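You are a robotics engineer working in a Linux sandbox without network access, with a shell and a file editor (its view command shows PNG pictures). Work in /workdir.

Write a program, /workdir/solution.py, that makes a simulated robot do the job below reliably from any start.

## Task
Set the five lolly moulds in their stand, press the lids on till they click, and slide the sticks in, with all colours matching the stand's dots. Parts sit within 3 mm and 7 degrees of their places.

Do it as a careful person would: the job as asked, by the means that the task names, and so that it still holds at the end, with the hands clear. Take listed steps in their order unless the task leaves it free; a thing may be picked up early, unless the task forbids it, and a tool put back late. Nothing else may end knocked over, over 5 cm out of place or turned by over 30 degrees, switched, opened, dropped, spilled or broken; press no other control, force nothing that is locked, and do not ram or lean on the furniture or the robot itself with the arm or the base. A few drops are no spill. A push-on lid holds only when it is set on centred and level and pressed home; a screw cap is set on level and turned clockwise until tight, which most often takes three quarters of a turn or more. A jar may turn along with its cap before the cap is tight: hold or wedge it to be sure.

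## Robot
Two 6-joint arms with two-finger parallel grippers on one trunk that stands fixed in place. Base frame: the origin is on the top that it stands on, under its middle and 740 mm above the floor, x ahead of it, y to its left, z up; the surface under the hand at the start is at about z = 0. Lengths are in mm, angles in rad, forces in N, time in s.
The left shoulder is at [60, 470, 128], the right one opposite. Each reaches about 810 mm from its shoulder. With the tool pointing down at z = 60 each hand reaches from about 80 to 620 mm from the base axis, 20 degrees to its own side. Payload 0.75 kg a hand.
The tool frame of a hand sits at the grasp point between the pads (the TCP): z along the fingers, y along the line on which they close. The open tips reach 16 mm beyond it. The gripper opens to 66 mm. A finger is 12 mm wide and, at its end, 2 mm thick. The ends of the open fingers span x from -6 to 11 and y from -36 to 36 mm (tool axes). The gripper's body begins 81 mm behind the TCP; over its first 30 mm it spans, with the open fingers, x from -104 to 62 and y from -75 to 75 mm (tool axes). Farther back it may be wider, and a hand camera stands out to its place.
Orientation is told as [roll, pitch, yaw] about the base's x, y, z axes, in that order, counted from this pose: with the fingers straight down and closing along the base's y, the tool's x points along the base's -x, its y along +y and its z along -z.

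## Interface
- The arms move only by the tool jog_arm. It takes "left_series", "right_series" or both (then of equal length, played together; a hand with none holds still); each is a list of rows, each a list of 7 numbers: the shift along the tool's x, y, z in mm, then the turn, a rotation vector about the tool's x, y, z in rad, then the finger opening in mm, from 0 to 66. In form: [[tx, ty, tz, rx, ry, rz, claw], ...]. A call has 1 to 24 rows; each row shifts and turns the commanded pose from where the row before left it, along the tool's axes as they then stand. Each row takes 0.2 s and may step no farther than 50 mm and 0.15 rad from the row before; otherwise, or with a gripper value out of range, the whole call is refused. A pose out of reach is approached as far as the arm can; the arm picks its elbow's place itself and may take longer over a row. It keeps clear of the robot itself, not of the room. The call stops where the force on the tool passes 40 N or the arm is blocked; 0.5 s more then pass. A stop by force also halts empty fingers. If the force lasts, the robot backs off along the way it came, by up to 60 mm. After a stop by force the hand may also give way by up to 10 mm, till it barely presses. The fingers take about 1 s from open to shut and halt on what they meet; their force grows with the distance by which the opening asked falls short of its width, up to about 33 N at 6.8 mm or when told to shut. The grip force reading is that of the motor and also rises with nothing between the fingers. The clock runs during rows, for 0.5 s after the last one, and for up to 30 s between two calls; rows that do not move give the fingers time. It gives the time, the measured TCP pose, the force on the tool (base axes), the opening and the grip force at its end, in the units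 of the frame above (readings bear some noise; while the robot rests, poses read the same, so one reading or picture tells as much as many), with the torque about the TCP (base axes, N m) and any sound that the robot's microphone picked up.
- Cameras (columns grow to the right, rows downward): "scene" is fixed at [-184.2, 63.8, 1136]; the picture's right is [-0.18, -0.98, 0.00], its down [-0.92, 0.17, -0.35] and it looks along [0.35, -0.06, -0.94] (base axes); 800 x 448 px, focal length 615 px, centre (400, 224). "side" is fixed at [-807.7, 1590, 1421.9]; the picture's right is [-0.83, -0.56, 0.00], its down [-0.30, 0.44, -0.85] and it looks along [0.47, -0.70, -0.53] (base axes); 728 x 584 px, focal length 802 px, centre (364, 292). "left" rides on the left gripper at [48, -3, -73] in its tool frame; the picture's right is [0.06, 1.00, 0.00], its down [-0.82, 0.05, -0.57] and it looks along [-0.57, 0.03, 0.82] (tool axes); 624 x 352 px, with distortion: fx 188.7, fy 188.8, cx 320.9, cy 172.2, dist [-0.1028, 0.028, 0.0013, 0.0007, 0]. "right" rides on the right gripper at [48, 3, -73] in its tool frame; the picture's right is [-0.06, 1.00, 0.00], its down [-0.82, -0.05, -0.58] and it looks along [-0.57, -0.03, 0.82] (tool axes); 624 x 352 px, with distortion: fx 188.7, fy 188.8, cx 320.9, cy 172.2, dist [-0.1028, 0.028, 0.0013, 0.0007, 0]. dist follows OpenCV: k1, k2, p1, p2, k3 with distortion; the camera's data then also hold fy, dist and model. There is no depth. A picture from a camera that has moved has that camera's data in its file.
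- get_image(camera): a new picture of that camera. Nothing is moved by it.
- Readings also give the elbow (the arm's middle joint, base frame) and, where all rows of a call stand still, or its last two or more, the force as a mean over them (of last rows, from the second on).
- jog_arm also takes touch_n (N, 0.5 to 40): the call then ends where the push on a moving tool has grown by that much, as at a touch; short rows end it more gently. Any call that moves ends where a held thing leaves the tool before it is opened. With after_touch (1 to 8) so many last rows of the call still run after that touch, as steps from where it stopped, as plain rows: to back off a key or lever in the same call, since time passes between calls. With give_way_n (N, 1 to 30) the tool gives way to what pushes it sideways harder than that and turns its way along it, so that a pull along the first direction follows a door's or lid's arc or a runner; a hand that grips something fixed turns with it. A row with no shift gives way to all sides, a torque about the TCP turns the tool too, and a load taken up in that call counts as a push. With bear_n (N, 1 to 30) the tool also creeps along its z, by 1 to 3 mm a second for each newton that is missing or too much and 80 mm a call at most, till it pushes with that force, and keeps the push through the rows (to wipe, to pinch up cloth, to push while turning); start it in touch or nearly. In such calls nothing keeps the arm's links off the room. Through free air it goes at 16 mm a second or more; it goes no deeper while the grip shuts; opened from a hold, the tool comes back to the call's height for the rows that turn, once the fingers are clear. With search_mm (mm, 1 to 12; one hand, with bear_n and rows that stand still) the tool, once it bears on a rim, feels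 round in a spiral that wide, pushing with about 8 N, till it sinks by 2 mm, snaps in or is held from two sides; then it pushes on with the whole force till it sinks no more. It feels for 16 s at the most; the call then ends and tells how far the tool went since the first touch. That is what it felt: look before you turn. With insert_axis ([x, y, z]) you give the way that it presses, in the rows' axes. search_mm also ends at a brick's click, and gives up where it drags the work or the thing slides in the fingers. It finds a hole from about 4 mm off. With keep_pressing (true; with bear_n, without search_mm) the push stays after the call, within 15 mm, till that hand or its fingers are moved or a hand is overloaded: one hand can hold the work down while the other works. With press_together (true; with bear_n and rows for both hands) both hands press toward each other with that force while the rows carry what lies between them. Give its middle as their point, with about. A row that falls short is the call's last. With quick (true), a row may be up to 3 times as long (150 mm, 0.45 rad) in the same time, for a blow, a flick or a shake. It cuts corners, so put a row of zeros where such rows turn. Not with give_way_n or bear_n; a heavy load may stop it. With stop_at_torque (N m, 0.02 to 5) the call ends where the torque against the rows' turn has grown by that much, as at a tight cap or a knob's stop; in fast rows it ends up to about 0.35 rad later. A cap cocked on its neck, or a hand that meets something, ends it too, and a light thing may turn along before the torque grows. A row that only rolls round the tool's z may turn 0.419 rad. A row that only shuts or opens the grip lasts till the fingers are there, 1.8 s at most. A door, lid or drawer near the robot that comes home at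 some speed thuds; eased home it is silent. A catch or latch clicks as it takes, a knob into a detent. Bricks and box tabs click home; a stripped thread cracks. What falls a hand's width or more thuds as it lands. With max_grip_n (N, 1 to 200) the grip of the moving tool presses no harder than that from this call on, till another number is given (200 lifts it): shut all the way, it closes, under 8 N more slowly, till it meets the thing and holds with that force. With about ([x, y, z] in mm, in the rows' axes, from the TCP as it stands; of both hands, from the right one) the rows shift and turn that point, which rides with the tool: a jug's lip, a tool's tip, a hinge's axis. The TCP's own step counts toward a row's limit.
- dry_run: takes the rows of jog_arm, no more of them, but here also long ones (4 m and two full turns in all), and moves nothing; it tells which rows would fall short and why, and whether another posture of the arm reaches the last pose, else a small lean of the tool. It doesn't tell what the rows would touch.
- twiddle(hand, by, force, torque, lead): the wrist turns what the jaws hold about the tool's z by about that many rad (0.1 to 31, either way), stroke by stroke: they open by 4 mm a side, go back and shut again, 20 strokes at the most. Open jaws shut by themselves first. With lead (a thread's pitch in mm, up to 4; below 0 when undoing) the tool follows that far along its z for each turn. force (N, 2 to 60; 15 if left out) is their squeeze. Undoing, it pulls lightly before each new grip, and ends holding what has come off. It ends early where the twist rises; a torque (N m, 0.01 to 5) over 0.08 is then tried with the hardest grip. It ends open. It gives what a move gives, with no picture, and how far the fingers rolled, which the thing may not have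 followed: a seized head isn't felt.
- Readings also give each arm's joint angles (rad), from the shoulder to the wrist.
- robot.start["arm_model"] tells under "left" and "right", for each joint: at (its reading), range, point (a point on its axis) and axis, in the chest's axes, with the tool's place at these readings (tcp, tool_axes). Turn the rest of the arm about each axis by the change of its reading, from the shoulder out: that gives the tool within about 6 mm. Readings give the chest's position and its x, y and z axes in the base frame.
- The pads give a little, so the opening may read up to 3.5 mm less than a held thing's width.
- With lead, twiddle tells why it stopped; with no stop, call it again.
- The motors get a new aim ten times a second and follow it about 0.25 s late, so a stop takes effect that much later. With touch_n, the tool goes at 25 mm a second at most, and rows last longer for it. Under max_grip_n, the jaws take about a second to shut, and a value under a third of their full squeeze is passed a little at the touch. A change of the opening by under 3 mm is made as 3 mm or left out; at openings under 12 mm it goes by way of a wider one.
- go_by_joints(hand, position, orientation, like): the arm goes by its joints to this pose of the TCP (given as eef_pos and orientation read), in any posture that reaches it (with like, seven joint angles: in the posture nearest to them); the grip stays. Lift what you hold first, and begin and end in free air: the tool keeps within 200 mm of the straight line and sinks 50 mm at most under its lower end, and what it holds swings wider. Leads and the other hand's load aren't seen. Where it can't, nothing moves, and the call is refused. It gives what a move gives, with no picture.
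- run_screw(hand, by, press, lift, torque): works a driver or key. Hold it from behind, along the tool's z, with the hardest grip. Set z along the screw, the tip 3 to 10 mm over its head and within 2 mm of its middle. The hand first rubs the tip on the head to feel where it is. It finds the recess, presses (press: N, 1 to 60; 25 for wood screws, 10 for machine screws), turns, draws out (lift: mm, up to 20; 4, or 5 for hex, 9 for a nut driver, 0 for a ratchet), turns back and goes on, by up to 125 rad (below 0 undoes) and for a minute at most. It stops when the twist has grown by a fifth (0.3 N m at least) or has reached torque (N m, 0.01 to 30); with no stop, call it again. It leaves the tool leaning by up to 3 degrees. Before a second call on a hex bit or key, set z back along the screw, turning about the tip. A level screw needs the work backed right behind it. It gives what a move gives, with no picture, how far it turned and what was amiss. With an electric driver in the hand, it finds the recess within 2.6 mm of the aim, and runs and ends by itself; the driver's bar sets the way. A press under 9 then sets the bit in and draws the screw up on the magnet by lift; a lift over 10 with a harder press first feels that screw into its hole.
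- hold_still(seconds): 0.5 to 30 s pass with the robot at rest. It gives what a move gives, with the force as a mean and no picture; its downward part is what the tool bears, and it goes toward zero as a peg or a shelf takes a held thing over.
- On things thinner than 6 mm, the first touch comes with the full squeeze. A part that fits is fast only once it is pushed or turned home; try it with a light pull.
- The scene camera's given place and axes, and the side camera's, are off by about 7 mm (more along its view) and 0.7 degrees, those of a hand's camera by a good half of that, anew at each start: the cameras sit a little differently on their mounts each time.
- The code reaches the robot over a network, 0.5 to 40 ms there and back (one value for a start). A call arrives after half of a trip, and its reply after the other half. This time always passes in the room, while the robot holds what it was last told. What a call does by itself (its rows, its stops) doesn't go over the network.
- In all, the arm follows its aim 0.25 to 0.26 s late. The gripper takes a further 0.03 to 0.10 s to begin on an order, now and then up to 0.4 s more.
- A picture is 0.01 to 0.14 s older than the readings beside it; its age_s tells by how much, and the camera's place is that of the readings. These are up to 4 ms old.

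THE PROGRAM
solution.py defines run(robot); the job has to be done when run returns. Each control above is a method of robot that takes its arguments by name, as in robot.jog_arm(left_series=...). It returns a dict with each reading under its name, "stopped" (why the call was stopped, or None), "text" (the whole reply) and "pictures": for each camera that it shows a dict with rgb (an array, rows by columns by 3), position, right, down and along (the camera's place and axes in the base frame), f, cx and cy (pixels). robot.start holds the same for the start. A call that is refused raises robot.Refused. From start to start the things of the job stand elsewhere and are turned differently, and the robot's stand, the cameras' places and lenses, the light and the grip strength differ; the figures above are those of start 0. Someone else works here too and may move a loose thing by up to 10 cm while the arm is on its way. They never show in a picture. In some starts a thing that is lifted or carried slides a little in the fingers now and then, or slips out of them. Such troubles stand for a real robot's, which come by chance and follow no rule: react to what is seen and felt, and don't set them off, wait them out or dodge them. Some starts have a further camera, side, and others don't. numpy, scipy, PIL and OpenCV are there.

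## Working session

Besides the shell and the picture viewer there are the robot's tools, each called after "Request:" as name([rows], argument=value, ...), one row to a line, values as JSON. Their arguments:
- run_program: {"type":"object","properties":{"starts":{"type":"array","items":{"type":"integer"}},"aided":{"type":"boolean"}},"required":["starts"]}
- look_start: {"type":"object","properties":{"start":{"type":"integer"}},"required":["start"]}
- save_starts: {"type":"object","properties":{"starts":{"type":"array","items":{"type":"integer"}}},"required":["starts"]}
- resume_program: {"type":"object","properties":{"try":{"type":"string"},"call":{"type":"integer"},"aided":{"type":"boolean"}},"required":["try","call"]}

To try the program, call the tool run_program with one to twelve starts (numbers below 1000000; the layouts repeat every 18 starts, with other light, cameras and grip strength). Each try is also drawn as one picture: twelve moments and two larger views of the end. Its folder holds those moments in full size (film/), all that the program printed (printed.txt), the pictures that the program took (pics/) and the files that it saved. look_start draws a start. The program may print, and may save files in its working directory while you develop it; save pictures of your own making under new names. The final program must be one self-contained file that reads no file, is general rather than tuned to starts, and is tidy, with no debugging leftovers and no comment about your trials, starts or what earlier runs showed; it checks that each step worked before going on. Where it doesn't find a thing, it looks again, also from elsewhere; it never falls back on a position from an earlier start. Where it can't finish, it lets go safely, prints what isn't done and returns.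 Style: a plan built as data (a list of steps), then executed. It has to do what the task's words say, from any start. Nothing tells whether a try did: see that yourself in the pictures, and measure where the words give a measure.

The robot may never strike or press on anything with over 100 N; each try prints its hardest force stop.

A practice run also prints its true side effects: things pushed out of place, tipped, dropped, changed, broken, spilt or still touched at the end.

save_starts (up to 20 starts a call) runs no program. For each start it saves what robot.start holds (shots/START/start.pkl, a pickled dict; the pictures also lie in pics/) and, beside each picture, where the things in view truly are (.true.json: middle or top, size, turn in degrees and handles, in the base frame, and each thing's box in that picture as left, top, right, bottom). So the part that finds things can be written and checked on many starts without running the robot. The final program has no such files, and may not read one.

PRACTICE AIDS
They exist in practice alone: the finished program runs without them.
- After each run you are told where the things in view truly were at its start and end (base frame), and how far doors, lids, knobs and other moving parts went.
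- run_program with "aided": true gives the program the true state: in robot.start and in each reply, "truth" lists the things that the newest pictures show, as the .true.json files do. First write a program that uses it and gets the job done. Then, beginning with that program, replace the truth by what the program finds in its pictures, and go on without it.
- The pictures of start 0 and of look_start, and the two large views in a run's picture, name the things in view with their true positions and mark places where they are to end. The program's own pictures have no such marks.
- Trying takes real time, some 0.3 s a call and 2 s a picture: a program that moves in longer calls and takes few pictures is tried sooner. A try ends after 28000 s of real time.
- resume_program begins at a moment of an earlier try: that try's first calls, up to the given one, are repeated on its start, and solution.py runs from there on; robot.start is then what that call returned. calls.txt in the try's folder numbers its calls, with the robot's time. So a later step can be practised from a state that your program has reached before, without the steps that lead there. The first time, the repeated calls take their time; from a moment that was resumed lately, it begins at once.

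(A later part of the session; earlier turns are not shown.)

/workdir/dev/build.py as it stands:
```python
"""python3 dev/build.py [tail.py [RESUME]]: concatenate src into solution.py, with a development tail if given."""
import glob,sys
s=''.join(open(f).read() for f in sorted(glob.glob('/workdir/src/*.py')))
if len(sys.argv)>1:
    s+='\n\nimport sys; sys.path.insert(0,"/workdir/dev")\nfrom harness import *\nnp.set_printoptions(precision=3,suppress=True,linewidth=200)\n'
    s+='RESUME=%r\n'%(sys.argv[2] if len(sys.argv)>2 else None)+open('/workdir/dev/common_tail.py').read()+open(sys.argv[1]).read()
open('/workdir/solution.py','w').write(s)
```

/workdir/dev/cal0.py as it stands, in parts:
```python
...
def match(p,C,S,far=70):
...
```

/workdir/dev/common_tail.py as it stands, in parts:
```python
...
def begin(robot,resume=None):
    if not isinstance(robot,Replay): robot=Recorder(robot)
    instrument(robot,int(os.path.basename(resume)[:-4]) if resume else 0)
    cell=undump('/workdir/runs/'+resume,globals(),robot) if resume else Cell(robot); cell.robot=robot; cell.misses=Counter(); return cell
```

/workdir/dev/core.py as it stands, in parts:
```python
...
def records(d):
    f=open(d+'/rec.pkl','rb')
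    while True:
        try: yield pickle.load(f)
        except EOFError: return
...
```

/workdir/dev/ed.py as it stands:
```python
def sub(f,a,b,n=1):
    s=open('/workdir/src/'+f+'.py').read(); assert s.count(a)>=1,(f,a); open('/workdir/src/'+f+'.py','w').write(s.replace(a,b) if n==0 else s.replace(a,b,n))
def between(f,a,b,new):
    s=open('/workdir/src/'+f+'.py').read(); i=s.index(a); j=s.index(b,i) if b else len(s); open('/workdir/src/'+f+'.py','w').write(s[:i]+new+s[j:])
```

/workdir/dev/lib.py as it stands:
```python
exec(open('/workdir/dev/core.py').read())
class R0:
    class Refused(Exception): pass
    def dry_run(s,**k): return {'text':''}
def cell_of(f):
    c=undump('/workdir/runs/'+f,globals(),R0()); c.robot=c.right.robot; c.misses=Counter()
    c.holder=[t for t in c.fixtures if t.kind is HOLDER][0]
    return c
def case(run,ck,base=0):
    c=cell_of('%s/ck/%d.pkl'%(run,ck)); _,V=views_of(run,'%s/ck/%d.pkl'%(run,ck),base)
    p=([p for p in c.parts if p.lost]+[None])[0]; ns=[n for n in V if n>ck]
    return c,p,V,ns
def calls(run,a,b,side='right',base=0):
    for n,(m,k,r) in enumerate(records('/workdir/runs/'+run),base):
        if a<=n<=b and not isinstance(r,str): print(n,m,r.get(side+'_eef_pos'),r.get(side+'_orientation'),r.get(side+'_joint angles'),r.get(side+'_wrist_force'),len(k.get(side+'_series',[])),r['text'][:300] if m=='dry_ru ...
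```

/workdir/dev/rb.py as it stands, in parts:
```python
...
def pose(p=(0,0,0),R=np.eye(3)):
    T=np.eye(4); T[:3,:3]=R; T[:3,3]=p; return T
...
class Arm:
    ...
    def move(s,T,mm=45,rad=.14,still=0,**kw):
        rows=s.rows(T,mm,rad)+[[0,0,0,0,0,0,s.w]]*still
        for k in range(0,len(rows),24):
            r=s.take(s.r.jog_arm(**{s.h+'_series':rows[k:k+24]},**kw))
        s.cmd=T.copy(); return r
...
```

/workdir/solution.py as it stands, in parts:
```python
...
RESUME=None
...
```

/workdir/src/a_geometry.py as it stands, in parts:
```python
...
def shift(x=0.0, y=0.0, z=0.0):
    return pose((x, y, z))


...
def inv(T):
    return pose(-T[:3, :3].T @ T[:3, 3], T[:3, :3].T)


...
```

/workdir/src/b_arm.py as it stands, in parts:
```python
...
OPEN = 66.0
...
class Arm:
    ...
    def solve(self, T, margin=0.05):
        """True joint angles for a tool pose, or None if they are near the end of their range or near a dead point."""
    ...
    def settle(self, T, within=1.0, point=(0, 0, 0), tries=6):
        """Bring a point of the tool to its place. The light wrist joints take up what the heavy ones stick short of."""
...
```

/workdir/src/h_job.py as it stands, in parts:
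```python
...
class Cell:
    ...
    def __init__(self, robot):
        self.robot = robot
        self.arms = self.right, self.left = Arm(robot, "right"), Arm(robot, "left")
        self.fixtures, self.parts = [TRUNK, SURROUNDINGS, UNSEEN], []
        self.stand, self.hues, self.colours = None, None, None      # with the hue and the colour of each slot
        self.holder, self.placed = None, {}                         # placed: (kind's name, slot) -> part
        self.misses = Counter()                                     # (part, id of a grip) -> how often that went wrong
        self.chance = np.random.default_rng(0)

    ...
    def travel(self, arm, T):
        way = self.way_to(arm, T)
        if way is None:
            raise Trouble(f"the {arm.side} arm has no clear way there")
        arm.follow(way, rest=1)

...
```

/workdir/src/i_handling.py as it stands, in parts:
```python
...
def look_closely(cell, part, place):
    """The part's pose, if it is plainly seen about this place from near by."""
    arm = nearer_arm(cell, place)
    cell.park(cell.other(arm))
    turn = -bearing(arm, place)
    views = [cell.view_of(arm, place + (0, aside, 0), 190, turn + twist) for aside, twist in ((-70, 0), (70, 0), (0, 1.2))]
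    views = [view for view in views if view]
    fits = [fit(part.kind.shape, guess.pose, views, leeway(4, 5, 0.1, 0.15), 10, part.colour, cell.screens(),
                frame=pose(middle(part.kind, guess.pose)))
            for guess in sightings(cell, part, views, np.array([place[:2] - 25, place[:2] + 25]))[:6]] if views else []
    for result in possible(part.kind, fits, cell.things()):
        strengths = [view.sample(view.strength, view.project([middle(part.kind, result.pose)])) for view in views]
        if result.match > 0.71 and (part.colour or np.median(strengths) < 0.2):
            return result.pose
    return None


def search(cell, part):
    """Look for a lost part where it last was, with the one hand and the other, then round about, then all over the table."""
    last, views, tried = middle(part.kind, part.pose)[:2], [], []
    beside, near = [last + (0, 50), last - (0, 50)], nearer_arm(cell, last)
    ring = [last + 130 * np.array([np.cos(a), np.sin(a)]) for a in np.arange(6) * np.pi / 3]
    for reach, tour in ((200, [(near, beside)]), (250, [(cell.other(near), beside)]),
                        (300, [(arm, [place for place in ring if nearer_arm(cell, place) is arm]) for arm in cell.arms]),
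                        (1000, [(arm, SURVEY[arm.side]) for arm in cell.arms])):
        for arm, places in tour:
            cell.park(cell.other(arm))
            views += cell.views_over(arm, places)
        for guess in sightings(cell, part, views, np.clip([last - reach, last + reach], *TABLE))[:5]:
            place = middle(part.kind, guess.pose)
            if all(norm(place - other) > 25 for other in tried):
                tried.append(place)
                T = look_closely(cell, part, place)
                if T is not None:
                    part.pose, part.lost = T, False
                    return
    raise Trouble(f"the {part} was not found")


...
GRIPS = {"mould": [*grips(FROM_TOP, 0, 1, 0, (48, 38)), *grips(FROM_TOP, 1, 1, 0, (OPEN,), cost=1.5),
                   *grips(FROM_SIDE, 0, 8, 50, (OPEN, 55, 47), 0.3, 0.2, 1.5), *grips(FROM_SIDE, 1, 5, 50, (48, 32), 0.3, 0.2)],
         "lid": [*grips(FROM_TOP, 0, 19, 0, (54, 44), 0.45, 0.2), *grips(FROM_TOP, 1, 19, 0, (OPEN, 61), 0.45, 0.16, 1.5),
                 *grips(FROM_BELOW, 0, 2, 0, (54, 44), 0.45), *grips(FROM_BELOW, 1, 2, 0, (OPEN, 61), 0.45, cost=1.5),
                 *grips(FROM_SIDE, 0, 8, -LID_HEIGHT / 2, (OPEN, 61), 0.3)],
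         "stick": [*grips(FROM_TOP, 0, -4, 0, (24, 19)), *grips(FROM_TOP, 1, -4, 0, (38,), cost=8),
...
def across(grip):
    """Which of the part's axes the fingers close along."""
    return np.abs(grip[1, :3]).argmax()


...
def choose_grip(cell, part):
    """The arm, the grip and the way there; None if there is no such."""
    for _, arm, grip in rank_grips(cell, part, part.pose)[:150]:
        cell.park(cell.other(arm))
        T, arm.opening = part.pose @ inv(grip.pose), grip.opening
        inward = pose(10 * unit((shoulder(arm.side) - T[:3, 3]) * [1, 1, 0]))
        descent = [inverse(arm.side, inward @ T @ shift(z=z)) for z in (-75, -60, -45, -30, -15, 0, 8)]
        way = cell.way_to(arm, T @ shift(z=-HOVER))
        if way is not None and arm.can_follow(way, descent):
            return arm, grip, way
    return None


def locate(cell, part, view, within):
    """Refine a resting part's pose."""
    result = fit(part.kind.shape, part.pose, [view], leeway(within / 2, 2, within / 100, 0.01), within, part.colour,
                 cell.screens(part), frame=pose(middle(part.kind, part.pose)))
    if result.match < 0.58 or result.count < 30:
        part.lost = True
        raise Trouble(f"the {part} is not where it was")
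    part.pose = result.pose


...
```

```bash
cd /workdir && sed -n 144,200p runs/031_start62/log.txt | cut -c1-190; cat > dev/q3.py <<'E'
exec(open('/workdir/dev/lib.py').read())
run,a,b=sys.argv[1],int(sys.argv[2]),int(sys.argv[3])
for n,(m,k,r) in enumerate(records('/workdir/runs/'+run)):
    if a<=n<=b and not isinstance(r,str) and m!='get_image': print(n,m,r.get('right_eef_pos'),r.get('right_orientation'),r.get('right_wrist_force'),r.get('heard'),len(k.get('right_series',[])),[l[:260] for l in r['text'].splitlines() if 'reach' in l or 'short' in l])
E
python3 dev/q3.py 031_start62 430 448
```

```text
402 settle right 1 [-1.1 -0.9 -1.0 | 0.3 -0.6 -0.3]
403 grip right 0 {'max_grip_n': 18.0} -> 51.7 16.1 None
407 fit measure_hold yellow m 0.97 n 153 [-0.3 -0.3 0.2 | -0.0 0.5 0.1] at [ 355.1 -168.4  130.6]
407 fit locate_stand None m 1.00 n 64 [-0.0 0.4 0.2 | -0.0 -0.0 0.0] at [ 356.6 -211.2   -0.1]
407 fit locate_seated None m 0.89 n 128 [0.3 0.7 -0.6 | 0.0 0.0 -0.1] at [ 356.9 -210.5   98.3]
412 settle right 3 [-0.5 -0.2 -0.7 | 0.1 0.3 -0.1]
414 grip right 59.7 {} -> 59.6 0.0 None
416 fit locate_stand None m 0.98 n 198 [-0.3 -0.3 -0.0 | -0.0 0.0 -0.1] at [ 356.3 -211.5   -0.2]
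416 fit locate_seated yellow m 0.94 n 192 [0.4 0.2 1.2 | 0.0 -0.0 0.3] at [ 356.9 -210.6   95.5]
416 == ckpt press lid 3 till it clicks t=561
419 settle right 0 [0.8 0.1 -0.9 | -0.2 0.1 0.5]
421 SOUND heard: snap
422 == ckpt set lid 4 on its mould t=569
426 fit locate green m 0.90 n 186 [0.1 -0.9 2.6 | -0.1 0.1 0.9] at [ 245.  -246.6    0.8]
428 fit locate green m 0.93 n 188 [-0.2 -0.1 -0.6 | -0.1 0.2 0.0] at [ 244.8 -246.7    0.2]
429 settle right 0 [-0.2 0.7 -2.2 | -0.0 -0.1 0.1]
430 grip right 0 {'max_grip_n': 18.0} -> 33.7 16.8 None
434 fit measure_hold green m 0.88 n 149 [-0.2 -0.4 0.4 | -0.3 0.1 -0.2] at [ 401.1 -261.9  138.2]
434 fit locate_stand None m 0.99 n 93 [-0.3 -0.6 0.6 | 0.0 -0.0 -0.1] at [ 356.  -212.     0.4]
434 fit locate_seated None m 0.91 n 89 [-0.3 -0.8 -0.5 | -0.0 -0.0 0.3] at [ 356.1 -262.8   98.9]
437 settle right 1 [-0.1 -0.7 0.7 | 0.1 0.2 -0.1]
439 SOUND heard: snap
439 grip right 41.7 {} -> 41.7 0.1 None
441 fit locate_stand None m 0.98 n 165 [-0.4 0.0 0.2 | 0.0 -0.0 0.2] at [ 355.6 -212.     0.6]
441 fit locate_seated green m 0.87 n 188 [0.1 0.4 0.6 | -0.1 0.0 -0.1] at [ 356.  -262.4   95.7]
441 == ckpt press lid 4 till it clicks t=593
444 settle right 0 [-0.5 -0.4 -0.6 | 0.1 -0.1 0.0]
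447 == ckpt set lid 5 on its mould t=602
451 fit locate blue m 0.89 n 176 [0.0 -0.8 1.2 | 0.0 0.0 -1.0] at [ 152.7 -338.8    0.2]
453 fit locate blue m 0.94 n 183 [-0.2 0.3 -0.0 | 0.0 0.2 0.3] at [ 152.5 -338.6    0.2]
454 TROUBLE set lid 5 on its mould Trouble('the right arm fell short') ['set_lid', 'place', 'fetch', 'pick', 'move', 'follow', 'send']
462 == ckpt recovered
472 fit locate blue m 0.94 n 154 [0.5 -0.2 0.4 | -0.0 0.1 -0.2] at [ 152.9 -338.8    0.6]
474 fit locate blue m 0.97 n 154 [0.1 -0.1 -0.3 | 0.0 0.1 0.1] at [ 153.  -338.9    0.3]
475 settle right 0 [0.9 0.8 1.2 | 0.1 0.2 0.1]
476 grip right 0 {'max_grip_n': 18.0} -> 33.7 16.5 None
480 fit measure_hold blue m 0.84 n 141 [-0.1 -0.4 0.7 | -0.2 -0.4 0.1] at [ 398.7 -312.5  123.7]
480 fit locate_stand None m 0.99 n 95 [0.1 -0.0 -0.3 | -0.0 -0.0 -0.1] at [ 355.6 -212.1    0.3]
480 fit locate_seated None m 0.76 n 96 [-0.3 -0.7 -0.9 | -0.0 0.0 0.3] at [ 356.4 -312.8   98.4]
482 settle right 0 [0.1 -0.8 0.1 | 0.2 -0.1 -0.1]
484 grip right 41.7 {} -> 41.7 0.0 None
486 fit locate_stand None m 0.95 n 172 [-0.1 0.1 0.2 | 0.0 0.0 0.1] at [ 355.6 -212.     0.5]
486 fit locate_seated blue m 0.99 n 154 [-0.3 1.4 0.4 | -0.1 0.0 0.2] at [ 356.1 -311.3   95.4]
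486 == ckpt press lid 5 till it clicks t=634
489 settle right 0 [0.7 -0.1 0.4 | -0.2 0.5 -0.0]
491 SOUND heard: snap
492 == ckpt slide stick 1 in t=641
496 fit locate red m 1.00 n 63 [-1.0 -0.9 1.1 | 0.1 0.0 1.0] at [ 451.9 -518.1  110.1]
498 fit locate red m 1.00 n 84 [-0.1 -0.1 0.3 | 0.2 -0.0 0.9] at [ 451.8 -518.3  110.4]
499 settle right 0 [0.6 0.5 -0.3 | 0.1 0.0 0.3]
500 grip right 0 {'max_grip_n': 18.0} -> 10.1 18.9 None
504 fit measure_hold red m 0.95 n 93 [-0.1 -0.5 0.9 | -0.1 -0.3 -0.3] at [ 401.1 -108.4  239.7]
504 fit locate_stand None m 0.98 n 221 [1.2 0.1 -0.7 | 0.0 -0.0 -0.0] at [ 356.7 -211.9   -0.2]
504 fit locate_seated red m 0.70 n 154 [-0.3 -0.8 0.1 | 0.1 0.0 0.8] at [ 355.6 -112.1   94.3]
510 settle right 4 [1.6 1.0 0.1 | 0.1 0.3 -0.0]
514 grip right 18.1 {} -> 18.1 0.0 None
518 fit locate_stand None m 1.00 n 23 [1.4 0.4 0.8 | -0.0 -0.0 -0.4] at [ 358.1 -211.4    0.6]
430 jog_arm [248.0, -249.9, 21.7] [-0.011, -0.173, -0.621] [1.1, 3.6, 6.0] None 1 []
431 jog_arm [248.1, -252.0, 96.9] [-0.005, -0.176, -0.63] [0.4, -0.3, -3.9] None 5 []
432 dry_run None None None None 12 ['every row is in reach']
433 jog_arm [403.4, -265.7, 159.3] [-0.035, -0.148, 0.03] [-1.2, 0.1, 1.4] None 13 []
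435 jog_arm [361.1, -265.3, 144.0] [-0.04, -0.168, 0.023] [5.7, 4.9, 1.3] None 3 []
436 jog_arm [356.7, -267.2, 126.7] [-0.033, -0.155, 0.021] [0.5, 0.6, 2.8] None 3 []
437 jog_arm [358.5, -267.1, 124.0] [-0.037, -0.157, 0.028] [0.8, 0.7, 2.7] None 1 []
438 jog_arm [358.4, -265.8, 116.8] [-0.031, -0.171, 0.028] [-0.1, 0.6, 13.6] None 4 []
439 jog_arm [358.2, -265.6, 117.1] [-0.03, -0.171, 0.028] [-0.5, -0.1, -0.7] snap 1 []
440 jog_arm [348.8, -266.7, 164.0] [-0.027, -0.169, 0.024] [0.2, -1.4, -3.9] None 4 []
442 dry_run None None None None 3 ['every row is in reach']
443 jog_arm [362.1, -266.6, 147.1] [-0.032, -0.012, 0.026] [-6.3, -3.8, -2.6] None 4 []
444 jog_arm [361.3, -266.9, 131.1] [-0.031, -0.009, 0.026] [0.0, 1.3, 2.9] None 3 []
445 jog_arm [361.1, -266.5, 121.1] [-0.026, -0.014, 0.026] [-1.1, -0.9, 16.5] None 5 []
446 jog_arm [361.5, -266.2, 121.1] [-0.021, -0.019, 0.026] [-3.8, -2.4, 24.7] None 4 []
447 jog_arm [360.1, -266.0, 161.4] [-0.025, -0.006, 0.019] [0.3, 1.1, -4.7] None 3 []
448 dry_run None None None None 8 ['every row is in reach']
```

```bash
cd /workdir && ls runs/031_start62/ck | tr '\n' ' '; cat > dev/tail_lift.py <<'E'
def run(robot):
    cell=begin(robot,RESUME); arm=cell.right
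    def show(tag):
        r=cell.robot.get_image(camera='scene')
        print(tag,[(t['name'][-5:],t['centre']) for t in r['truth']['things' ] if t['centre'][2]>40 and 'stick' not in t['name']] if isinstance(r['truth'],dict) else [(t['name'][-5:],t['centre']) for t in r['truth'] if t['centre'][2]>40 and 'stick' not in t['name']])
    show('before')
    lid=cell.placed['lid',3]; del cell.placed['lid',3]
    grip=GRIPS['lid'][0]
    grip=[g for g in GRIPS['lid'] if g.pose[2,2]<-.9999 and across(g.pose)==0 and g.opening==OPEN and arm.solve(lid.pose@inv(g.pose),.1) is not None][0]
    arm.opening=OPEN; T=lid.pose@inv(grip.pose)
    cell.travel(arm,T@shift(z=-60)); arm.move(T,pace=10,rest=1); arm.settle(T,1.5); arm.grip(0,max_grip_n=18)
    arm.move(shift(z=30)@T,pace=8,rest=2,free=False)
    show('lifted')
E
python3 dev/build.py dev/tail_lift.py 031_start62/ck/447.pkl; sed -n 446,450p runs/031_start62/calls.txt
```

```text
101.pkl 145.pkl 188.pkl 231.pkl 273.pkl 312.pkl 331.pkl 341.pkl 371.pkl 378.pkl 392.pkl 416.pkl 422.pkl 441.pkl 447.pkl 462.pkl 486.pkl 492.pkl 518.pkl 545.pkl 572.pkl 598.pkl 624.pkl 446 571.3 s jog_arm
447 572.4 s jog_arm
448 573.4 s dry_run
449 573.4 s dry_run
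450 575.8 s jog_arm
```

Request:
resume_program(try="runs/031_start62", call=447, aided=true)

```text
start 62: the program ran to its end; ended at 583 s after 9 calls; force stops 0; side effects: lolly lid3 is still touched; picture: runs/032_start62/film.png
truly, at the start (base frame, mm): lolly mould middle [204.0, -99.0, 12.0], turned 76.0 degrees; lolly stick middle [450.0, -522.0, 58.0], turned -79.0 degrees; lolly mould middle [331.0, -19.0, 12.0], turned 95.0 degrees; lolly stick middle [430.0, -422.0, 58.0], turned -79.0 degrees; lolly mould middle [417.0, -6.0, 12.0], turned 86.0 degrees; lolly stick middle [456.0, -555.0, 58.0], turned -79.0 degrees; lolly mould middle [190.0, 74.0, 12.0], turned 113.0 degrees; lolly stick middle [443.0, -488.0, 58.0], turned -79.0 degrees; lolly mould middle [519.0, 124.0, 12.0], turned 119.0 degrees; lolly stick middle [437.0, -455.0, 58.0], turned -79.0 degrees; mould lid middle [313.0, -459.0, 9.0], turned -132.0 degrees; mould lid middle [241.0, -335.0, 9.0], turned -129.0 degrees; mould lid middle [223.0, -493.0, 9.0], turned -174.0 degrees; mould lid middle [244.0, -249.0, 9.0], turned 53.0 degrees; mould lid middle [151.0, -341.0, 9.0], turned -67.0 degrees; ice block middle [470.0, 560.0, 44.0], turned -90.0 degrees
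truly, at the end (base frame, mm): lolly mould middle [355.0, -215.0, 57.0], turned 90.0 degrees; lolly stick middle [450.0, -522.0, 58.0], turned -79.0 degrees; lolly mould middle [357.0, -267.0, 86.0], turned 91.0 degrees; lolly stick middle [430.0, -422.0, 58.0], turned -79.0 degrees; lolly mould middle [355.0, -165.0, 57.0], turned 90.0 degrees; lolly stick middle [456.0, -555.0, 58.0], turned -79.0 degrees; lolly mould middle [355.0, -315.0, 57.0], turned 90.0 degrees; lolly stick middle [443.0, -488.0, 58.0], turned -79.0 degrees; lolly mould middle [355.0, -114.0, 57.0], turned 90.0 degrees; lolly stick middle [437.0, -455.0, 58.0], turned -79.0 degrees; mould lid middle [355.0, -114.0, 103.0], turned -90.0 degrees; mould lid middle [355.0, -165.0, 103.0], turned 90.0 degrees; mould lid middle [355.0, -215.0, 103.0], turned -90.0 degrees; mould lid middle [357.0, -266.0, 134.0], turned 91.0 degrees; mould lid middle [151.0, -341.0, 9.0], turned -67.0 degrees; lolly stand middle [355.0, -215.0, 42.0], turned -90.0 degrees
before [('mould', [355.0, -215.0, 57.0]), ('mould', [355.0, -265.0, 57.0]), ('mould', [355.0, -165.0, 57.0]), ('mould', [355.0, -315.0, 57.0]), ('mould', [355.0, -114.0, 57.0]), ('d lid', [355.0, -114.0, 103.0]), ('d lid', [355.0, -165.0, 103.0]), ('d lid', [355.0, -215.0, 103.0]), ('d lid', [356.0, -265.0, 104.0]), ('stand', [355.0, -215.0, 42.0])]
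lifted [('mould', [355.0, -215.0, 57.0]), ('mould', [357.0, -267.0, 86.0]), ('mould', [355.0, -165.0, 57.0]), ('mould', [355.0, -315.0, 57.0]), ('mould', [355.0, -114.0, 57.0]), ('d lid', [355.0, -114.0, 103.0]), ('d lid', [355.0, -165.0, 103.0]), ('d lid', [355.0, -215.0, 103.0]), ('d lid', [357.0, -266.0, 134.0]), ('stand', [355.0, -215.0, 42.0])]
```

```bash
cd /workdir && for d in runs/02[3-6]_* runs/031_*; do [ -f $d/log.txt ] && awk -v d=$d '/== ckpt (set|press|slide)/{s=$4} /SOUND.*snap/{printf "%s ", s} END{print d}' $d/log.txt; done; ls runs/031_start62 runs/031_start62/film | head -40; python3 dev/q3.py 031_start62 379 392; python3 dev/q3.py 031_start62 448 456;  python3 dev/q3.py 031_start63 431 439
```

```text
runs/023_start19
press press set press press runs/024_start36
press press press press press runs/024_start38
press press press press press runs/024_start40
press press press press press runs/024_start41
press press press press press runs/025_start42
press press press press press runs/025_start43
press press press press press runs/025_start44
press press press set press runs/025_start45
press press press set press runs/025_start46
press press press press set runs/025_start48
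press press press press press runs/026_start47
press press press press press runs/026_start49
press press press press press runs/026_start50
press press press press runs/026_start51
press press press press press runs/026_start52
press press press press press runs/026_start53
press press press press press runs/026_start54
press press press press press runs/026_start55
press press press press press runs/031_start60
press press press press press runs/031_start61
press press press set press runs/031_start62
press press press press press runs/031_start63
press press press press press runs/031_start64
press press press press press runs/031_start65
press press press press press runs/031_start66
press press press press press runs/031_start67
runs/031_start62:
calls.txt
ck
film
film.png
fits
log.txt
pics
printed.txt
rec.pkl
solution.py

runs/031_start62/film:
00_0s.png
01_28s.png
02_53s.png
03_90s.png
04_145s.png
05_182s.png
06_233s.png
07_293s.png
08_368s.png
09_511s.png
10_633s.png
11_749s.png
379 dry_run None None None None 15 ['every row is in reach']
380 dry_run None None None None 22 ['every row is in reach']
381 jog_arm [223.1, -497.9, 95.0] [0.0, -0.033, -1.459] [4.8, 0.5, 2.0] None 16 []
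383 jog_arm [221.7, -499.8, 55.7] [-0.017, -0.017, -1.436] [0.8, 0.7, 3.6] None 4 []
385 jog_arm [222.5, -499.7, 53.6] [-0.016, -0.017, -1.436] [1.7, -0.7, 2.3] None 3 ["right hand out of reach, approached as far as the arm can: row 1 (row 1: the arm would meet the robot's body; short by 17.0 mm and 0.0 rad)"]
386 hold_still [222.1, -499.7, 53.3] [-0.017, -0.017, -1.436] [0.8, -1.0, 2.5] None 0 []
387 jog_arm [221.6, -500.7, 80.2] [-0.01, -0.026, -1.437] [-0.9, -0.9, -3.8] None 2 []
388 jog_arm [221.3, -501.5, 107.5] [-0.005, -0.035, -1.438] [-0.1, -1.0, -4.1] None 2 []
389 dry_run None None None None 18 ['every row is in reach']
390 jog_arm [300.8, -406.5, 289.3] [-0.028, 0.015, 0.286] [-3.8, -1.8, -4.7] None 19 []
391 go_by_joints [300.3, -406.8, 291.1] [-0.029, 0.005, 0.288] [4.1, -0.2, 3.1] None 0 []
392 go_by_joints [300.2, -406.8, 291.1] [-0.029, 0.005, 0.288] [4.0, 1.3, 3.1] None 0 []
448 dry_run None None None None 8 ['every row is in reach']
449 dry_run None None None None 15 ['every row is in reach']
450 jog_arm [159.2, -339.4, 94.6] [-0.028, -0.026, 0.433] [2.7, 3.9, 1.8] None 9 []
452 jog_arm [157.1, -341.9, 54.4] [-0.03, -0.004, 0.408] [-1.3, 1.5, 2.1] None 4 []
454 jog_arm [157.8, -341.2, 34.3] [-0.026, 0.003, 0.419] [-0.2, 0.9, 3.9] None 3 ["right hand out of reach, approached as far as the arm can: row 2 (row 2: the arm would meet the robot's body; short by 15.0 mm and 0.017 rad)"]
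455 hold_still [157.6, -341.6, 34.0] [-0.026, 0.005, 0.419] [-1.1, 2.1, 2.6] None 0 []
456 jog_arm [157.9, -340.9, 59.8] [-0.021, -0.007, 0.417] [-0.8, 0.4, -4.0] None 2 []
431 dry_run None None None None 11 ['every row is in reach']
432 dry_run None None None None 18 ['every row is in reach']
433 jog_arm [235.0, -419.2, 95.7] [0.023, -0.037, -0.995] [4.1, 1.0, 1.2] None 12 []
435 jog_arm [231.8, -418.6, 53.5] [-0.002, -0.026, -0.985] [1.1, -2.1, 2.1] None 4 []
437 jog_arm [231.4, -418.6, 36.4] [0.0, -0.028, -0.99] [0.7, -1.6, 3.7] None 3 ["right hand out of reach, approached as far as the arm can: row 2 (row 2: the arm would meet the robot's body; short by 16.0 mm and 0.017 rad)"]
438 hold_still [231.1, -418.7, 36.1] [-0.002, -0.028, -0.991] [1.1, -0.4, 2.6] None 0 []
439 jog_arm [232.6, -417.8, 64.1] [0.012, -0.032, -0.993] [-0.1, -1.1, -3.8] None 2 []
```

```bash
cd /workdir && python3 - <<'E'
import cv2,glob,numpy as np
fs=[f for n in (332,352,356,358,379,383) for f in sorted(glob.glob('runs/031_start60/fits/%04d_*'%n))[:1]]
ims=[cv2.imread(f) for f in fs]
cv2.imwrite('v/a.png',np.vstack([np.hstack(ims[:3]),np.hstack(ims[3:])]))
E
grep -h "fit locate [a-zN]" runs/02[4-6]*/log.txt runs/031*/log.txt | awk '{print $4, $6}' | sort -k2 -n | head -40 | tr '\n' ';'
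```

```text
red 0.01;yellow 0.01;yellow 0.10;red 0.13;orange 0.30;yellow 0.39;red 0.57;red 0.61;orange 0.62;red 0.63;red 0.66;green 0.67;green 0.68;orange 0.68;orange 0.68;red 0.68;blue 0.69;green 0.69;red 0.69;red 0.69;blue 0.70;blue 0.70;orange 0.71;red 0.71;red 0.71;red 0.71;blue 0.72;green 0.72;red 0.72;green 0.73;red 0.73;blue 0.74;green 0.74;red 0.74;red 0.74;None 0.75;None 0.76;blue 0.76;blue 0.76;blue 0.76;
```

View /workdir/v/a.png

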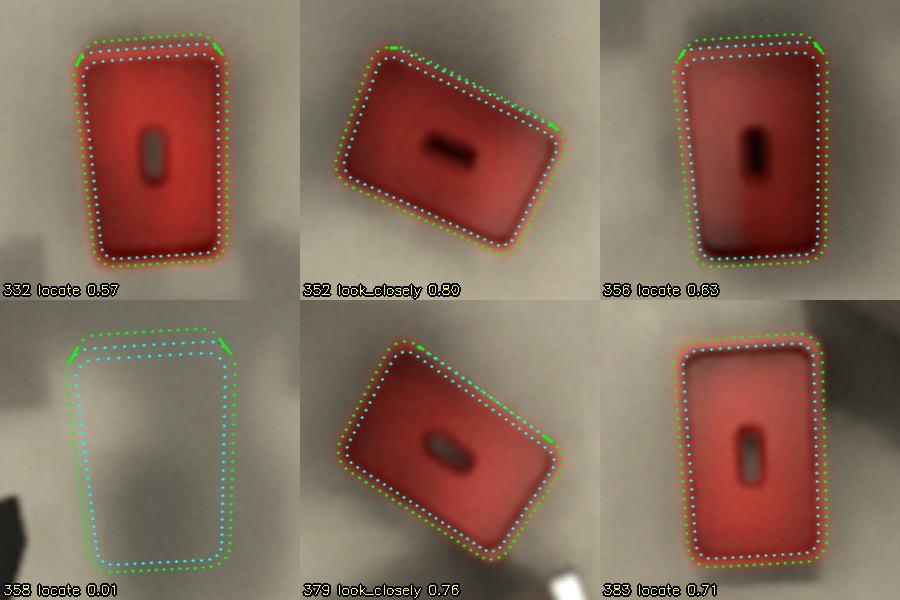

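```bash
cd /workdir && cat > dev/stats.py <<'E'
import glob,re,sys,collections,numpy as np
D=collections.defaultdict(dict)
for pat in sys.argv[1:]:
  for f in sorted(glob.glob('/workdir/runs/'+pat+'*/log.txt')):
    run=f.split('/')[-2]; step=''
    for l in open(f):
        if '== ckpt' in l and 'recovered' not in l: step=' '.join(l.split()[3:5])
        m=re.match(r'(\d+) fit (\w+) (\w+) m ([\d.]+) n (\d+).*at \[(.*)\]',l)
        if m:
            n,who,col,mt,cnt,at=m.groups(); z=float(at.split()[2])
            kind='mould' if col=='None' else ('lid' if 'lid' in step or (who=='locate_seated' and z<120) else 'stick')
            k=(who,'' if who=='locate_stand' else kind); key=(run,int(n))
            if who=='locate_stand' and int(cnt)<25: continue
            D[k][key]=max(D[k].get(key,0),float(mt))
for k,v in sorted(D.items()):
    s=sorted(v.items(),key=lambda x:x[1]); a=np.array([x[1] for x in s])
    print(k,len(a),'p5 %.2f p50 %.2f'%tuple(np.percentile(a,[5,50])),' '.join('%s:%d=%.2f'%(r[0].split('start')[1],r[1],m) for r,m in s[:7]))
E
python3 dev/stats.py 025 026 031
```

```text
('hand_over', 'mould') 111 p5 0.79 p50 0.86 50:205=0.72 50:163=0.74 50:121=0.75 60:271=0.76 50:244=0.77 49:121=0.79 51:293=0.79
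('locate', 'lid') 449 p5 0.71 p50 0.98 45:754=0.01 60:358=0.01 48:348=0.13 52:386=0.39 60:332=0.57 49:339=0.61 49:369=0.62
('locate', 'mould') 278 p5 0.81 p50 0.94 46:217=0.75 44:211=0.76 42:216=0.77 45:146=0.77 62:151=0.77 66:105=0.77 44:253=0.78
('locate_seated', 'lid') 355 p5 0.54 p50 0.84 48:614=0.39 42:584=0.42 45:956=0.42 44:576=0.45 48:585=0.46 42:760=0.49 46:592=0.49
('locate_seated', 'mould') 231 p5 0.74 p50 0.91 49:431=0.68 49:378=0.69 42:399=0.72 42:485=0.72 49:462=0.72 60:391=0.73 66:319=0.73
('locate_stand', '') 623 p5 0.93 p50 0.99 65:496=0.80 46:209=0.88 46:164=0.89 61:266=0.89 43:142=0.90 50:132=0.90 62:145=0.90
('look_closely', 'lid') 7 p5 0.76 p50 0.80 60:379=0.76 54:492=0.77 49:334=0.78 60:352=0.80 48:370=0.89 52:408=0.91 45:776=0.93
('look_closely', 'mould') 2 p5 0.86 p50 0.88 45:559=0.86 64:318=0.89
('measure_hold', 'lid') 230 p5 0.80 p50 0.93 64:398=0.77 44:455=0.78 50:355=0.78 53:374=0.78 60:417=0.78 49:406=0.79 50:326=0.79
('measure_hold', 'mould') 278 p5 0.75 p50 0.84 42:225=0.62 45:312=0.71 60:151=0.71 43:130=0.72 45:359=0.72 45:234=0.73 45:238=0.73
```

```bash
cd /workdir && sed -i "s/if 'lid' in step or/if ' lid' in step or/; s/kind='mould' if col=='None' else (/kind='mould' if col=='None' else ('lidS' if 'stick' in step and who=='locate_seated' and z<120 else /" dev/stats.py && python3 dev/stats.py 025 026 031 | grep -v mould
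```

```text
('locate', 'lid') 239 p5 0.68 p50 0.90 45:754=0.01 60:358=0.01 48:348=0.13 52:386=0.39 60:332=0.57 49:339=0.61 49:369=0.62
('locate', 'stick') 210 p5 0.98 p50 1.00 48:535=0.88 45:939=0.95 48:594=0.95 50:481=0.96 52:539=0.96 52:609=0.96 53:545=0.96
('locate_seated', 'lid') 109 p5 0.77 p50 0.90 50:333=0.63 60:398=0.64 49:441=0.73 63:334=0.73 50:441=0.76 49:357=0.77 67:322=0.77
('locate_seated', 'lidS') 109 p5 0.54 p50 0.72 60:632=0.53 67:506=0.53 67:515=0.53 50:460=0.54 50:487=0.54 64:515=0.54 49:487=0.55
('locate_seated', 'stick') 137 p5 0.50 p50 0.89 48:614=0.39 42:584=0.42 45:956=0.42 44:576=0.45 48:585=0.46 42:760=0.49 46:592=0.49
('locate_stand', '') 623 p5 0.93 p50 0.99 65:496=0.80 46:209=0.88 46:164=0.89 61:266=0.89 43:142=0.90 50:132=0.90 62:145=0.90
('look_closely', 'lid') 7 p5 0.76 p50 0.80 60:379=0.76 54:492=0.77 49:334=0.78 60:352=0.80 48:370=0.89 52:408=0.91 45:776=0.93
('measure_hold', 'lid') 121 p5 0.79 p50 0.87 64:398=0.77 44:455=0.78 50:355=0.78 53:374=0.78 60:417=0.78 49:406=0.79 50:326=0.79
('measure_hold', 'stick') 109 p5 0.88 p50 0.97 52:571=0.82 50:487=0.86 46:550=0.87 52:615=0.87 60:546=0.87 44:565=0.88 60:557=0.88
```

```bash
cd /workdir && python3 - <<'E'
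import glob,re
for f in sorted(glob.glob('/workdir/runs/026*/log.txt')+glob.glob('/workdir/runs/031*/log.txt')):
    out=[];step=''
    for l in open(f):
        if '== ckpt slide' in l: step='s'; out.append('|')
        m=re.match(r'(\d+) fit locate_seated (\w+) m ([\d.]+) n (\d+).*at \[(.*)\]',l)
        if m and step and float(m[5].split()[2])>120: out.append('%s/%s'%(m[3],m[4]))
    print(f.split('/')[-2],' '.join(out))
E
cat dev/ss.py | head -40
```

```text
026_start47 | 1.00/62 | 0.98/62 | 0.98/62 | 0.77/62 0.90/60 | 1.00/63
026_start49 | 1.00/62 | 0.98/62 0.87/62 | 0.88/72 | 0.95/62 | 1.00/62
026_start50 | 0.82/62 | 1.00/62 | 0.92/72 | 0.90/62 | 0.94/62
026_start51 
026_start52 | 1.00/62 1.00/60 | 0.89/62 | 0.97/62 | 1.00/62 | 0.90/63
026_start53 | 1.00/62 | 0.74/72 0.93/61 | 1.00/62 | 1.00/62 | 0.98/65
026_start54 | 0.98/62 | 1.00/62 | 1.00/62 | 0.98/62 | 0.97/62
026_start55 | 1.00/62 | 1.00/62 | 0.75/72 0.94/61 | 1.00/62 | 1.00/62
031_start60 | 0.92/62 | 0.86/72 | 0.87/62 | 0.98/62 | 0.97/63
031_start61 | 1.00/62 | 1.00/62 | 1.00/62 | 0.75/72 1.00/60 | 0.97/63
031_start62 | 1.00/62 | 0.75/72 0.85/60 | 0.95/62 | 0.97/62 | 0.98/63
031_start63 | 1.00/62 | 1.00/62 | 0.88/72 | 0.94/62 | 0.98/62
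031_start64 | 0.95/64 | 0.81/72 | 1.00/62 | 0.98/62 | 0.86/63
031_start65 | 1.00/62 | 1.00/64 | 1.00/62 | 0.84/74 | 1.00/62
031_start66 | 0.89/62 | 0.90/62 | 0.80/74 0.81/60 | 1.00/62 | 1.00/62
031_start67 | 0.92/62 | 0.86/74 | 0.95/74 | 0.95/62 | 1.00/62
exec(open('/workdir/dev/lib.py').read())
import re
for run in sorted(glob.glob('/workdir/runs/02[45]_*')):
    run=os.path.basename(run); L=open('/workdir/runs/'+run+'/log.txt').read().splitlines()
    cks=[(int(l.split()[0]),int(l.split()[5])-1) for l in L if 'ckpt slide stick' in l]
    _,V=views_of(run); pos=[];neg=[]
    for (n,slot),(m,_) in zip(cks,cks[1:]+[(9999,0)]):
        c=cell_of('%s/ck/%d.pkl'%(run,n))
        ns=[int(l.split()[0]) for l in L if 'locate_seated' in l and n<int(l.split()[0])<=m and float(l.split()[-1].strip(']') or l.split()[-2])>140]
        for k in ns[:3]:
            v=V[k]; locate_stand(c,v)
            for s in range(slot,min(slot+3,5)):
                st=c.loose(STICK,c.colours[s])[0]
                r=fit(STICK.shape,seat_pose(c,'stick',s),[v],leeway(1.5,1,.03,.01),4,st.colour,c.screens(st))
                (pos if s==slot else neg).append('%s%.2f'%(st.colour[0],r.match) if r.count>40 else '-')
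    print(run,'POS',*pos,'\n     NEG',*neg)
```

```bash
cd /workdir && cat > /tmp/e2.py <<'E'
exec(open('/workdir/dev/ed.py').read())
sub('i_handling','''        T, arm.opening = part.pose @ inv(grip.pose), grip.opening
''','''        if abs(arm.width - grip.opening) > 4:       # a dry run goes by the opening that the fingers have
            arm.grip(grip.opening)
        T, arm.opening = part.pose @ inv(grip.pose), grip.opening
''')
sub('i_handling','''    if result.match < 0.58 or result.count < 30:''','''    if result.match < (0.5 if part.colour else 0.58) or result.count < 30:''')
sub('i_handling','''    """The part's pose, if it is plainly seen about this place from near by."""''','''    """The part's pose, if it is plainly seen about this place from near by. After vain searches, less plainly will do."""''')
sub('i_handling','''        if result.match > 0.71 and (part.colour or np.median(strengths) < 0.2):''','''        if result.match > max(0.71 - 0.03 * cell.vain_searches[part], 0.62) and (part.colour or np.median(strengths) < 0.2):''')
sub('i_handling','''                    part.pose, part.lost = T, False
                    return
''','''                    part.pose, part.lost, cell.vain_searches[part] = T, False, 0
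                    return
    cell.vain_searches[part] += 1
''')
sub('h_job','''        self.chance = np''','''        self.vain_searches = Counter()                              # part -> how often in a row it was not found
        self.chance = np''')
E
python3 /tmp/e2.py; sed -i 's/cell.misses=Counter()/cell.misses=Counter(); cell.vain_searches=Counter()/' dev/common_tail.py; sed -i 's/c.misses=Counter()/c.misses=Counter(); c.vain_searches=Counter()/' dev/lib.py; cat dev/tail_drop.py; grep -n -B3 -A25 "TROUBLE" runs/031_start64/log.txt | cut -c1-170 | head -60
```

```text
CAP[:]=[3500,3300]
def run(robot):
    cell=begin(robot,RESUME); first=getattr(cell,'step',0); t0=time.time()
    G=globals(); att0=attempt; G['TRIES']=4
    rng=np.random.default_rng(int(abs(cell.right.read.sum())*1e4)+OPTS.get('seed',0)); plan={}
    def att1(cell,title,action,arguments=()):
        def act(*a):
            try: action(*a)
            except Exception as e: note('TROUBLE',title,repr(e),[f.name for f in traceback.extract_tb(e.__traceback__)][1:]); raise
        ok=att0(cell,title,act,arguments)
        if title=='draw back': ckpt(cell,'recovered')
        return ok
    G['attempt']=att1
    fol0=Arm.follow
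    def fol1(s,path,rest=0,free=True):
        if s.load and free and plan.get('rows') is not None:
            if len(path)<=plan['rows']: plan['rows']-=len(path)
            else:
                j=plan['rows']; plan['rows']=None; part=s.load.thing
                if j: fol0(s,path[:j])
                note('DROP',part,s.side,'at',middle(part.kind,s.tool@s.load.grip).round())
                s.opening=min(s.width+7,66); fol0(s,path[j:j+2],3); s.grip(0)
        return fol0(s,path,rest,free)
    Arm.follow=fol1
    look0=Arm.look
    def look1(s):
        v=look0(s); return v
    dead=set()
    for k,step in enumerate(PLAN):
        if k<first: continue
        cell.step=k
        if step.arguments and step.arguments[0] in dead: continue
        if k>2: ckpt(cell,'%s t=%d'%(step.title,time.time()-t0))
        span={set_mould:42,set_lid:22,slide_stick:13}.get(step.action)
        plan['rows']=int(rng.integers(3,span)) if span and step.action.__name__ in OPTS['drop'] else None
        if not carry_out(cell,step):
            print('NOT DONE',step.title); note('NOTDONE',step.title)
            if not step.arguments: return
            dead.add(step.arguments[0])
            if step.action is set_mould:
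                gone=[p for p in cell.loose(MOULD) if p.lost]
                if gone: cell.parts.remove(gone[0])
        if step.title==OPTS.get('until'): break
    print('END',dead)
OPTS=dict(drop=("set_lid","set_mould"),until="press lid 5 till it clicks")
86-295 settle left 0 [0.1 -0.2 -0.3 | -0.2 0.2 -0.2]
87-296 grip left 0 {'max_grip_n': 10.0} -> 38.0 8.7 None
88-297 STOP left stopped in row 5 (left hand): the held thing left the tool; the commanded pose is now the measured one
89:297 TROUBLE set mould 5 in the stand Trouble('stopped in row 5 (left hand): the held thing left the tool') ['set_mould', 'place', 'fetch', 'pick', 'move', 'follow', 's
90-299 grip left 30 {} -> 30.0 0.1 None
91-303 == ckpt recovered
92-318 fit look_closely None m 0.89 n 671 [0.0 0.0 -0.0 | 0.3 -0.7 -0.0] at [195.3 118.7  13.4]
93-323 fit locate None m 0.98 n 185 [-0.2 0.2 -0.1 | -0.3 -0.0 -0.1] at [195.1 119.   13.1]
94-325 fit locate None m 0.99 n 186 [-0.0 -0.3 0.5 | -0.1 0.2 0.1] at [195.1 118.6  13.6]
95-326 settle left 0 [1.0 -0.5 -0.6 | 0.1 0.0 0.1]
96-327 grip left 0 {'max_grip_n': 10.0} -> 38.4 8.3 None
97-332 fit measure_hold None m 0.94 n 193 [-0.2 -1.5 0.0 | 0.0 0.0 0.6] at [261.8  47.8 166.1]
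98-336 fit hand_over None m 0.80 n 151 [-3.0 -4.2 1.8 | -0.0 0.1 -0.0] at [264.7  46.  170.4]
99-339 settle right 1 [-0.6 -0.0 -0.4 | 0.1 -0.0 0.1]
100-340 grip right 0 {'max_grip_n': 18.0} -> 27.4 14.7 None
101-341 grip left 58.4 {} -> 58.1 0.0 None
102-347 fit measure_hold None m 0.85 n 163 [-0.8 -0.9 1.1 | 1.6 -0.4 -0.3] at [ 349.2 -370.2  209.5]
103-347 fit locate_stand None m 0.98 n 199 [-0.2 -0.7 0.2 | -0.0 0.0 -0.1] at [ 305.  -269.9    0.1]
104-349 settle right 0 [-0.3 0.5 1.3 | 0.3 0.1 0.1]
105-353 grip right 35.4 {} -> 35.0 0.1 None
106-355 fit locate_stand None m 1.00 n 232 [0.3 0.2 0.5 | 0.0 -0.0 0.1] at [ 305.2 -269.7    0.6]
107-355 fit locate_seated None m 0.91 n 135 [0.6 0.3 -1.0 | -0.0 0.1 -0.5] at [ 304.9 -369.4   98.6]
108-355 == ckpt set lid 1 on its mould t=468
109-360 fit locate red m 0.74 n 188 [0.5 0.2 2.2 | 0.1 0.2 -0.4] at [ 309.4 -570.5   -0.2]
110-362 fit locate red m 0.93 n 193 [-0.3 -0.1 -0.6 | 0.2 0.3 -0.1] at [ 309.1 -570.6   -0.8]
111-363 settle right 0 [-0.9 0.3 -0.3 | -0.0 0.0 0.1]
112-364 grip right 0 {'max_grip_n': 18.0} -> 51.7 16.9 None
113-370 fit measure_hold red m 0.82 n 153 [-0.0 -0.9 0.4 | 0.3 -0.3 -0.2] at [ 303.5 -124.9  133.1]
114-370 fit locate_stand None m 1.00 n 64 [0.0 -0.2 0.2 | 0.0 -0.0 0.1] at [ 305.2 -269.9    0.8]
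```

View /workdir/runs/031_start62/film.png

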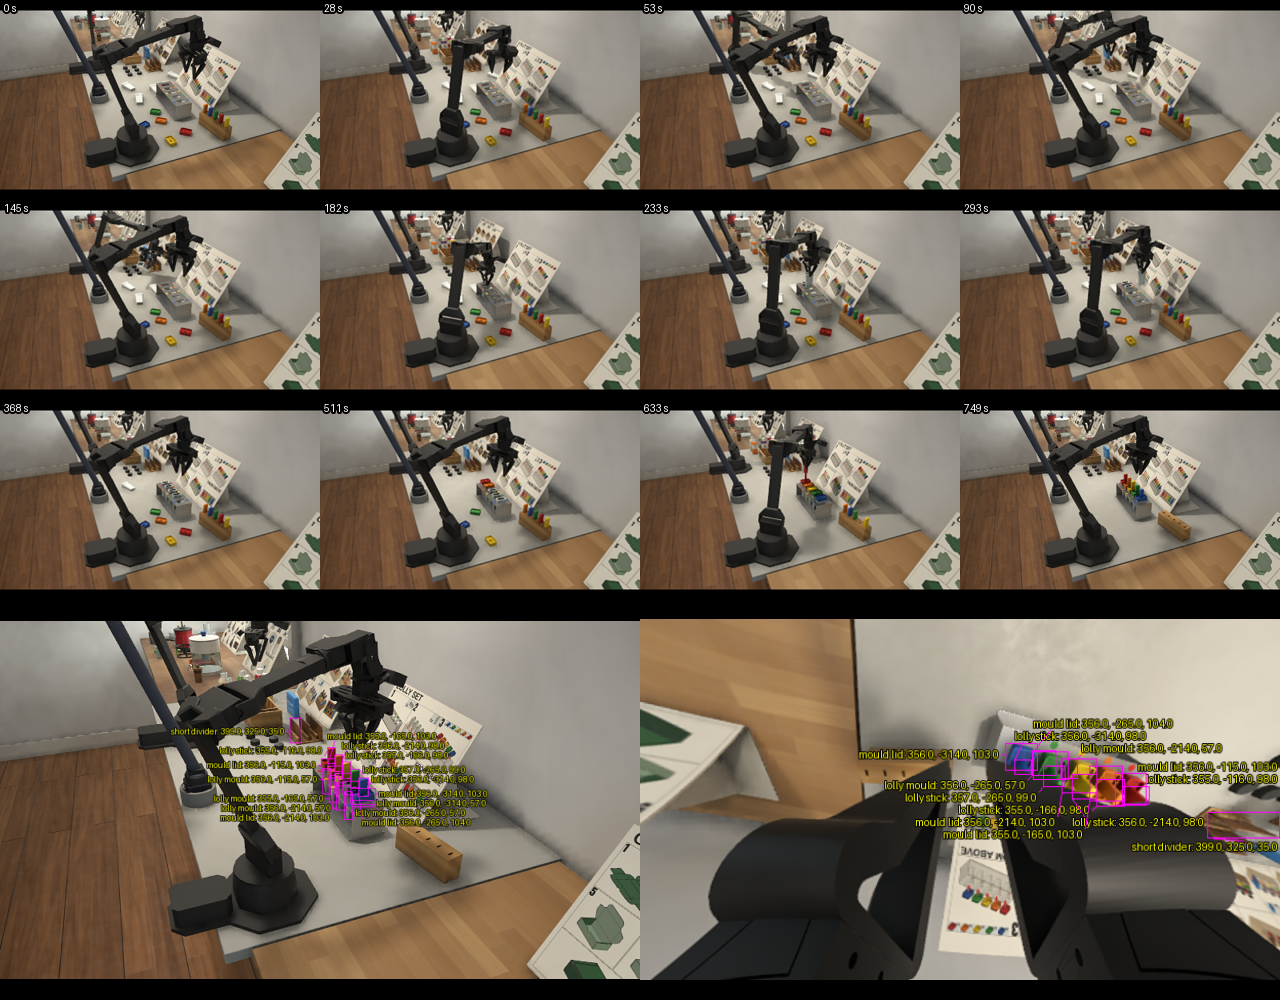

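```bash
cd /workdir && python3 dev/build.py dev/tail_run.py && python3 -c "import ast;ast.parse(open('solution.py').read())"
```

```text
(no output)
```

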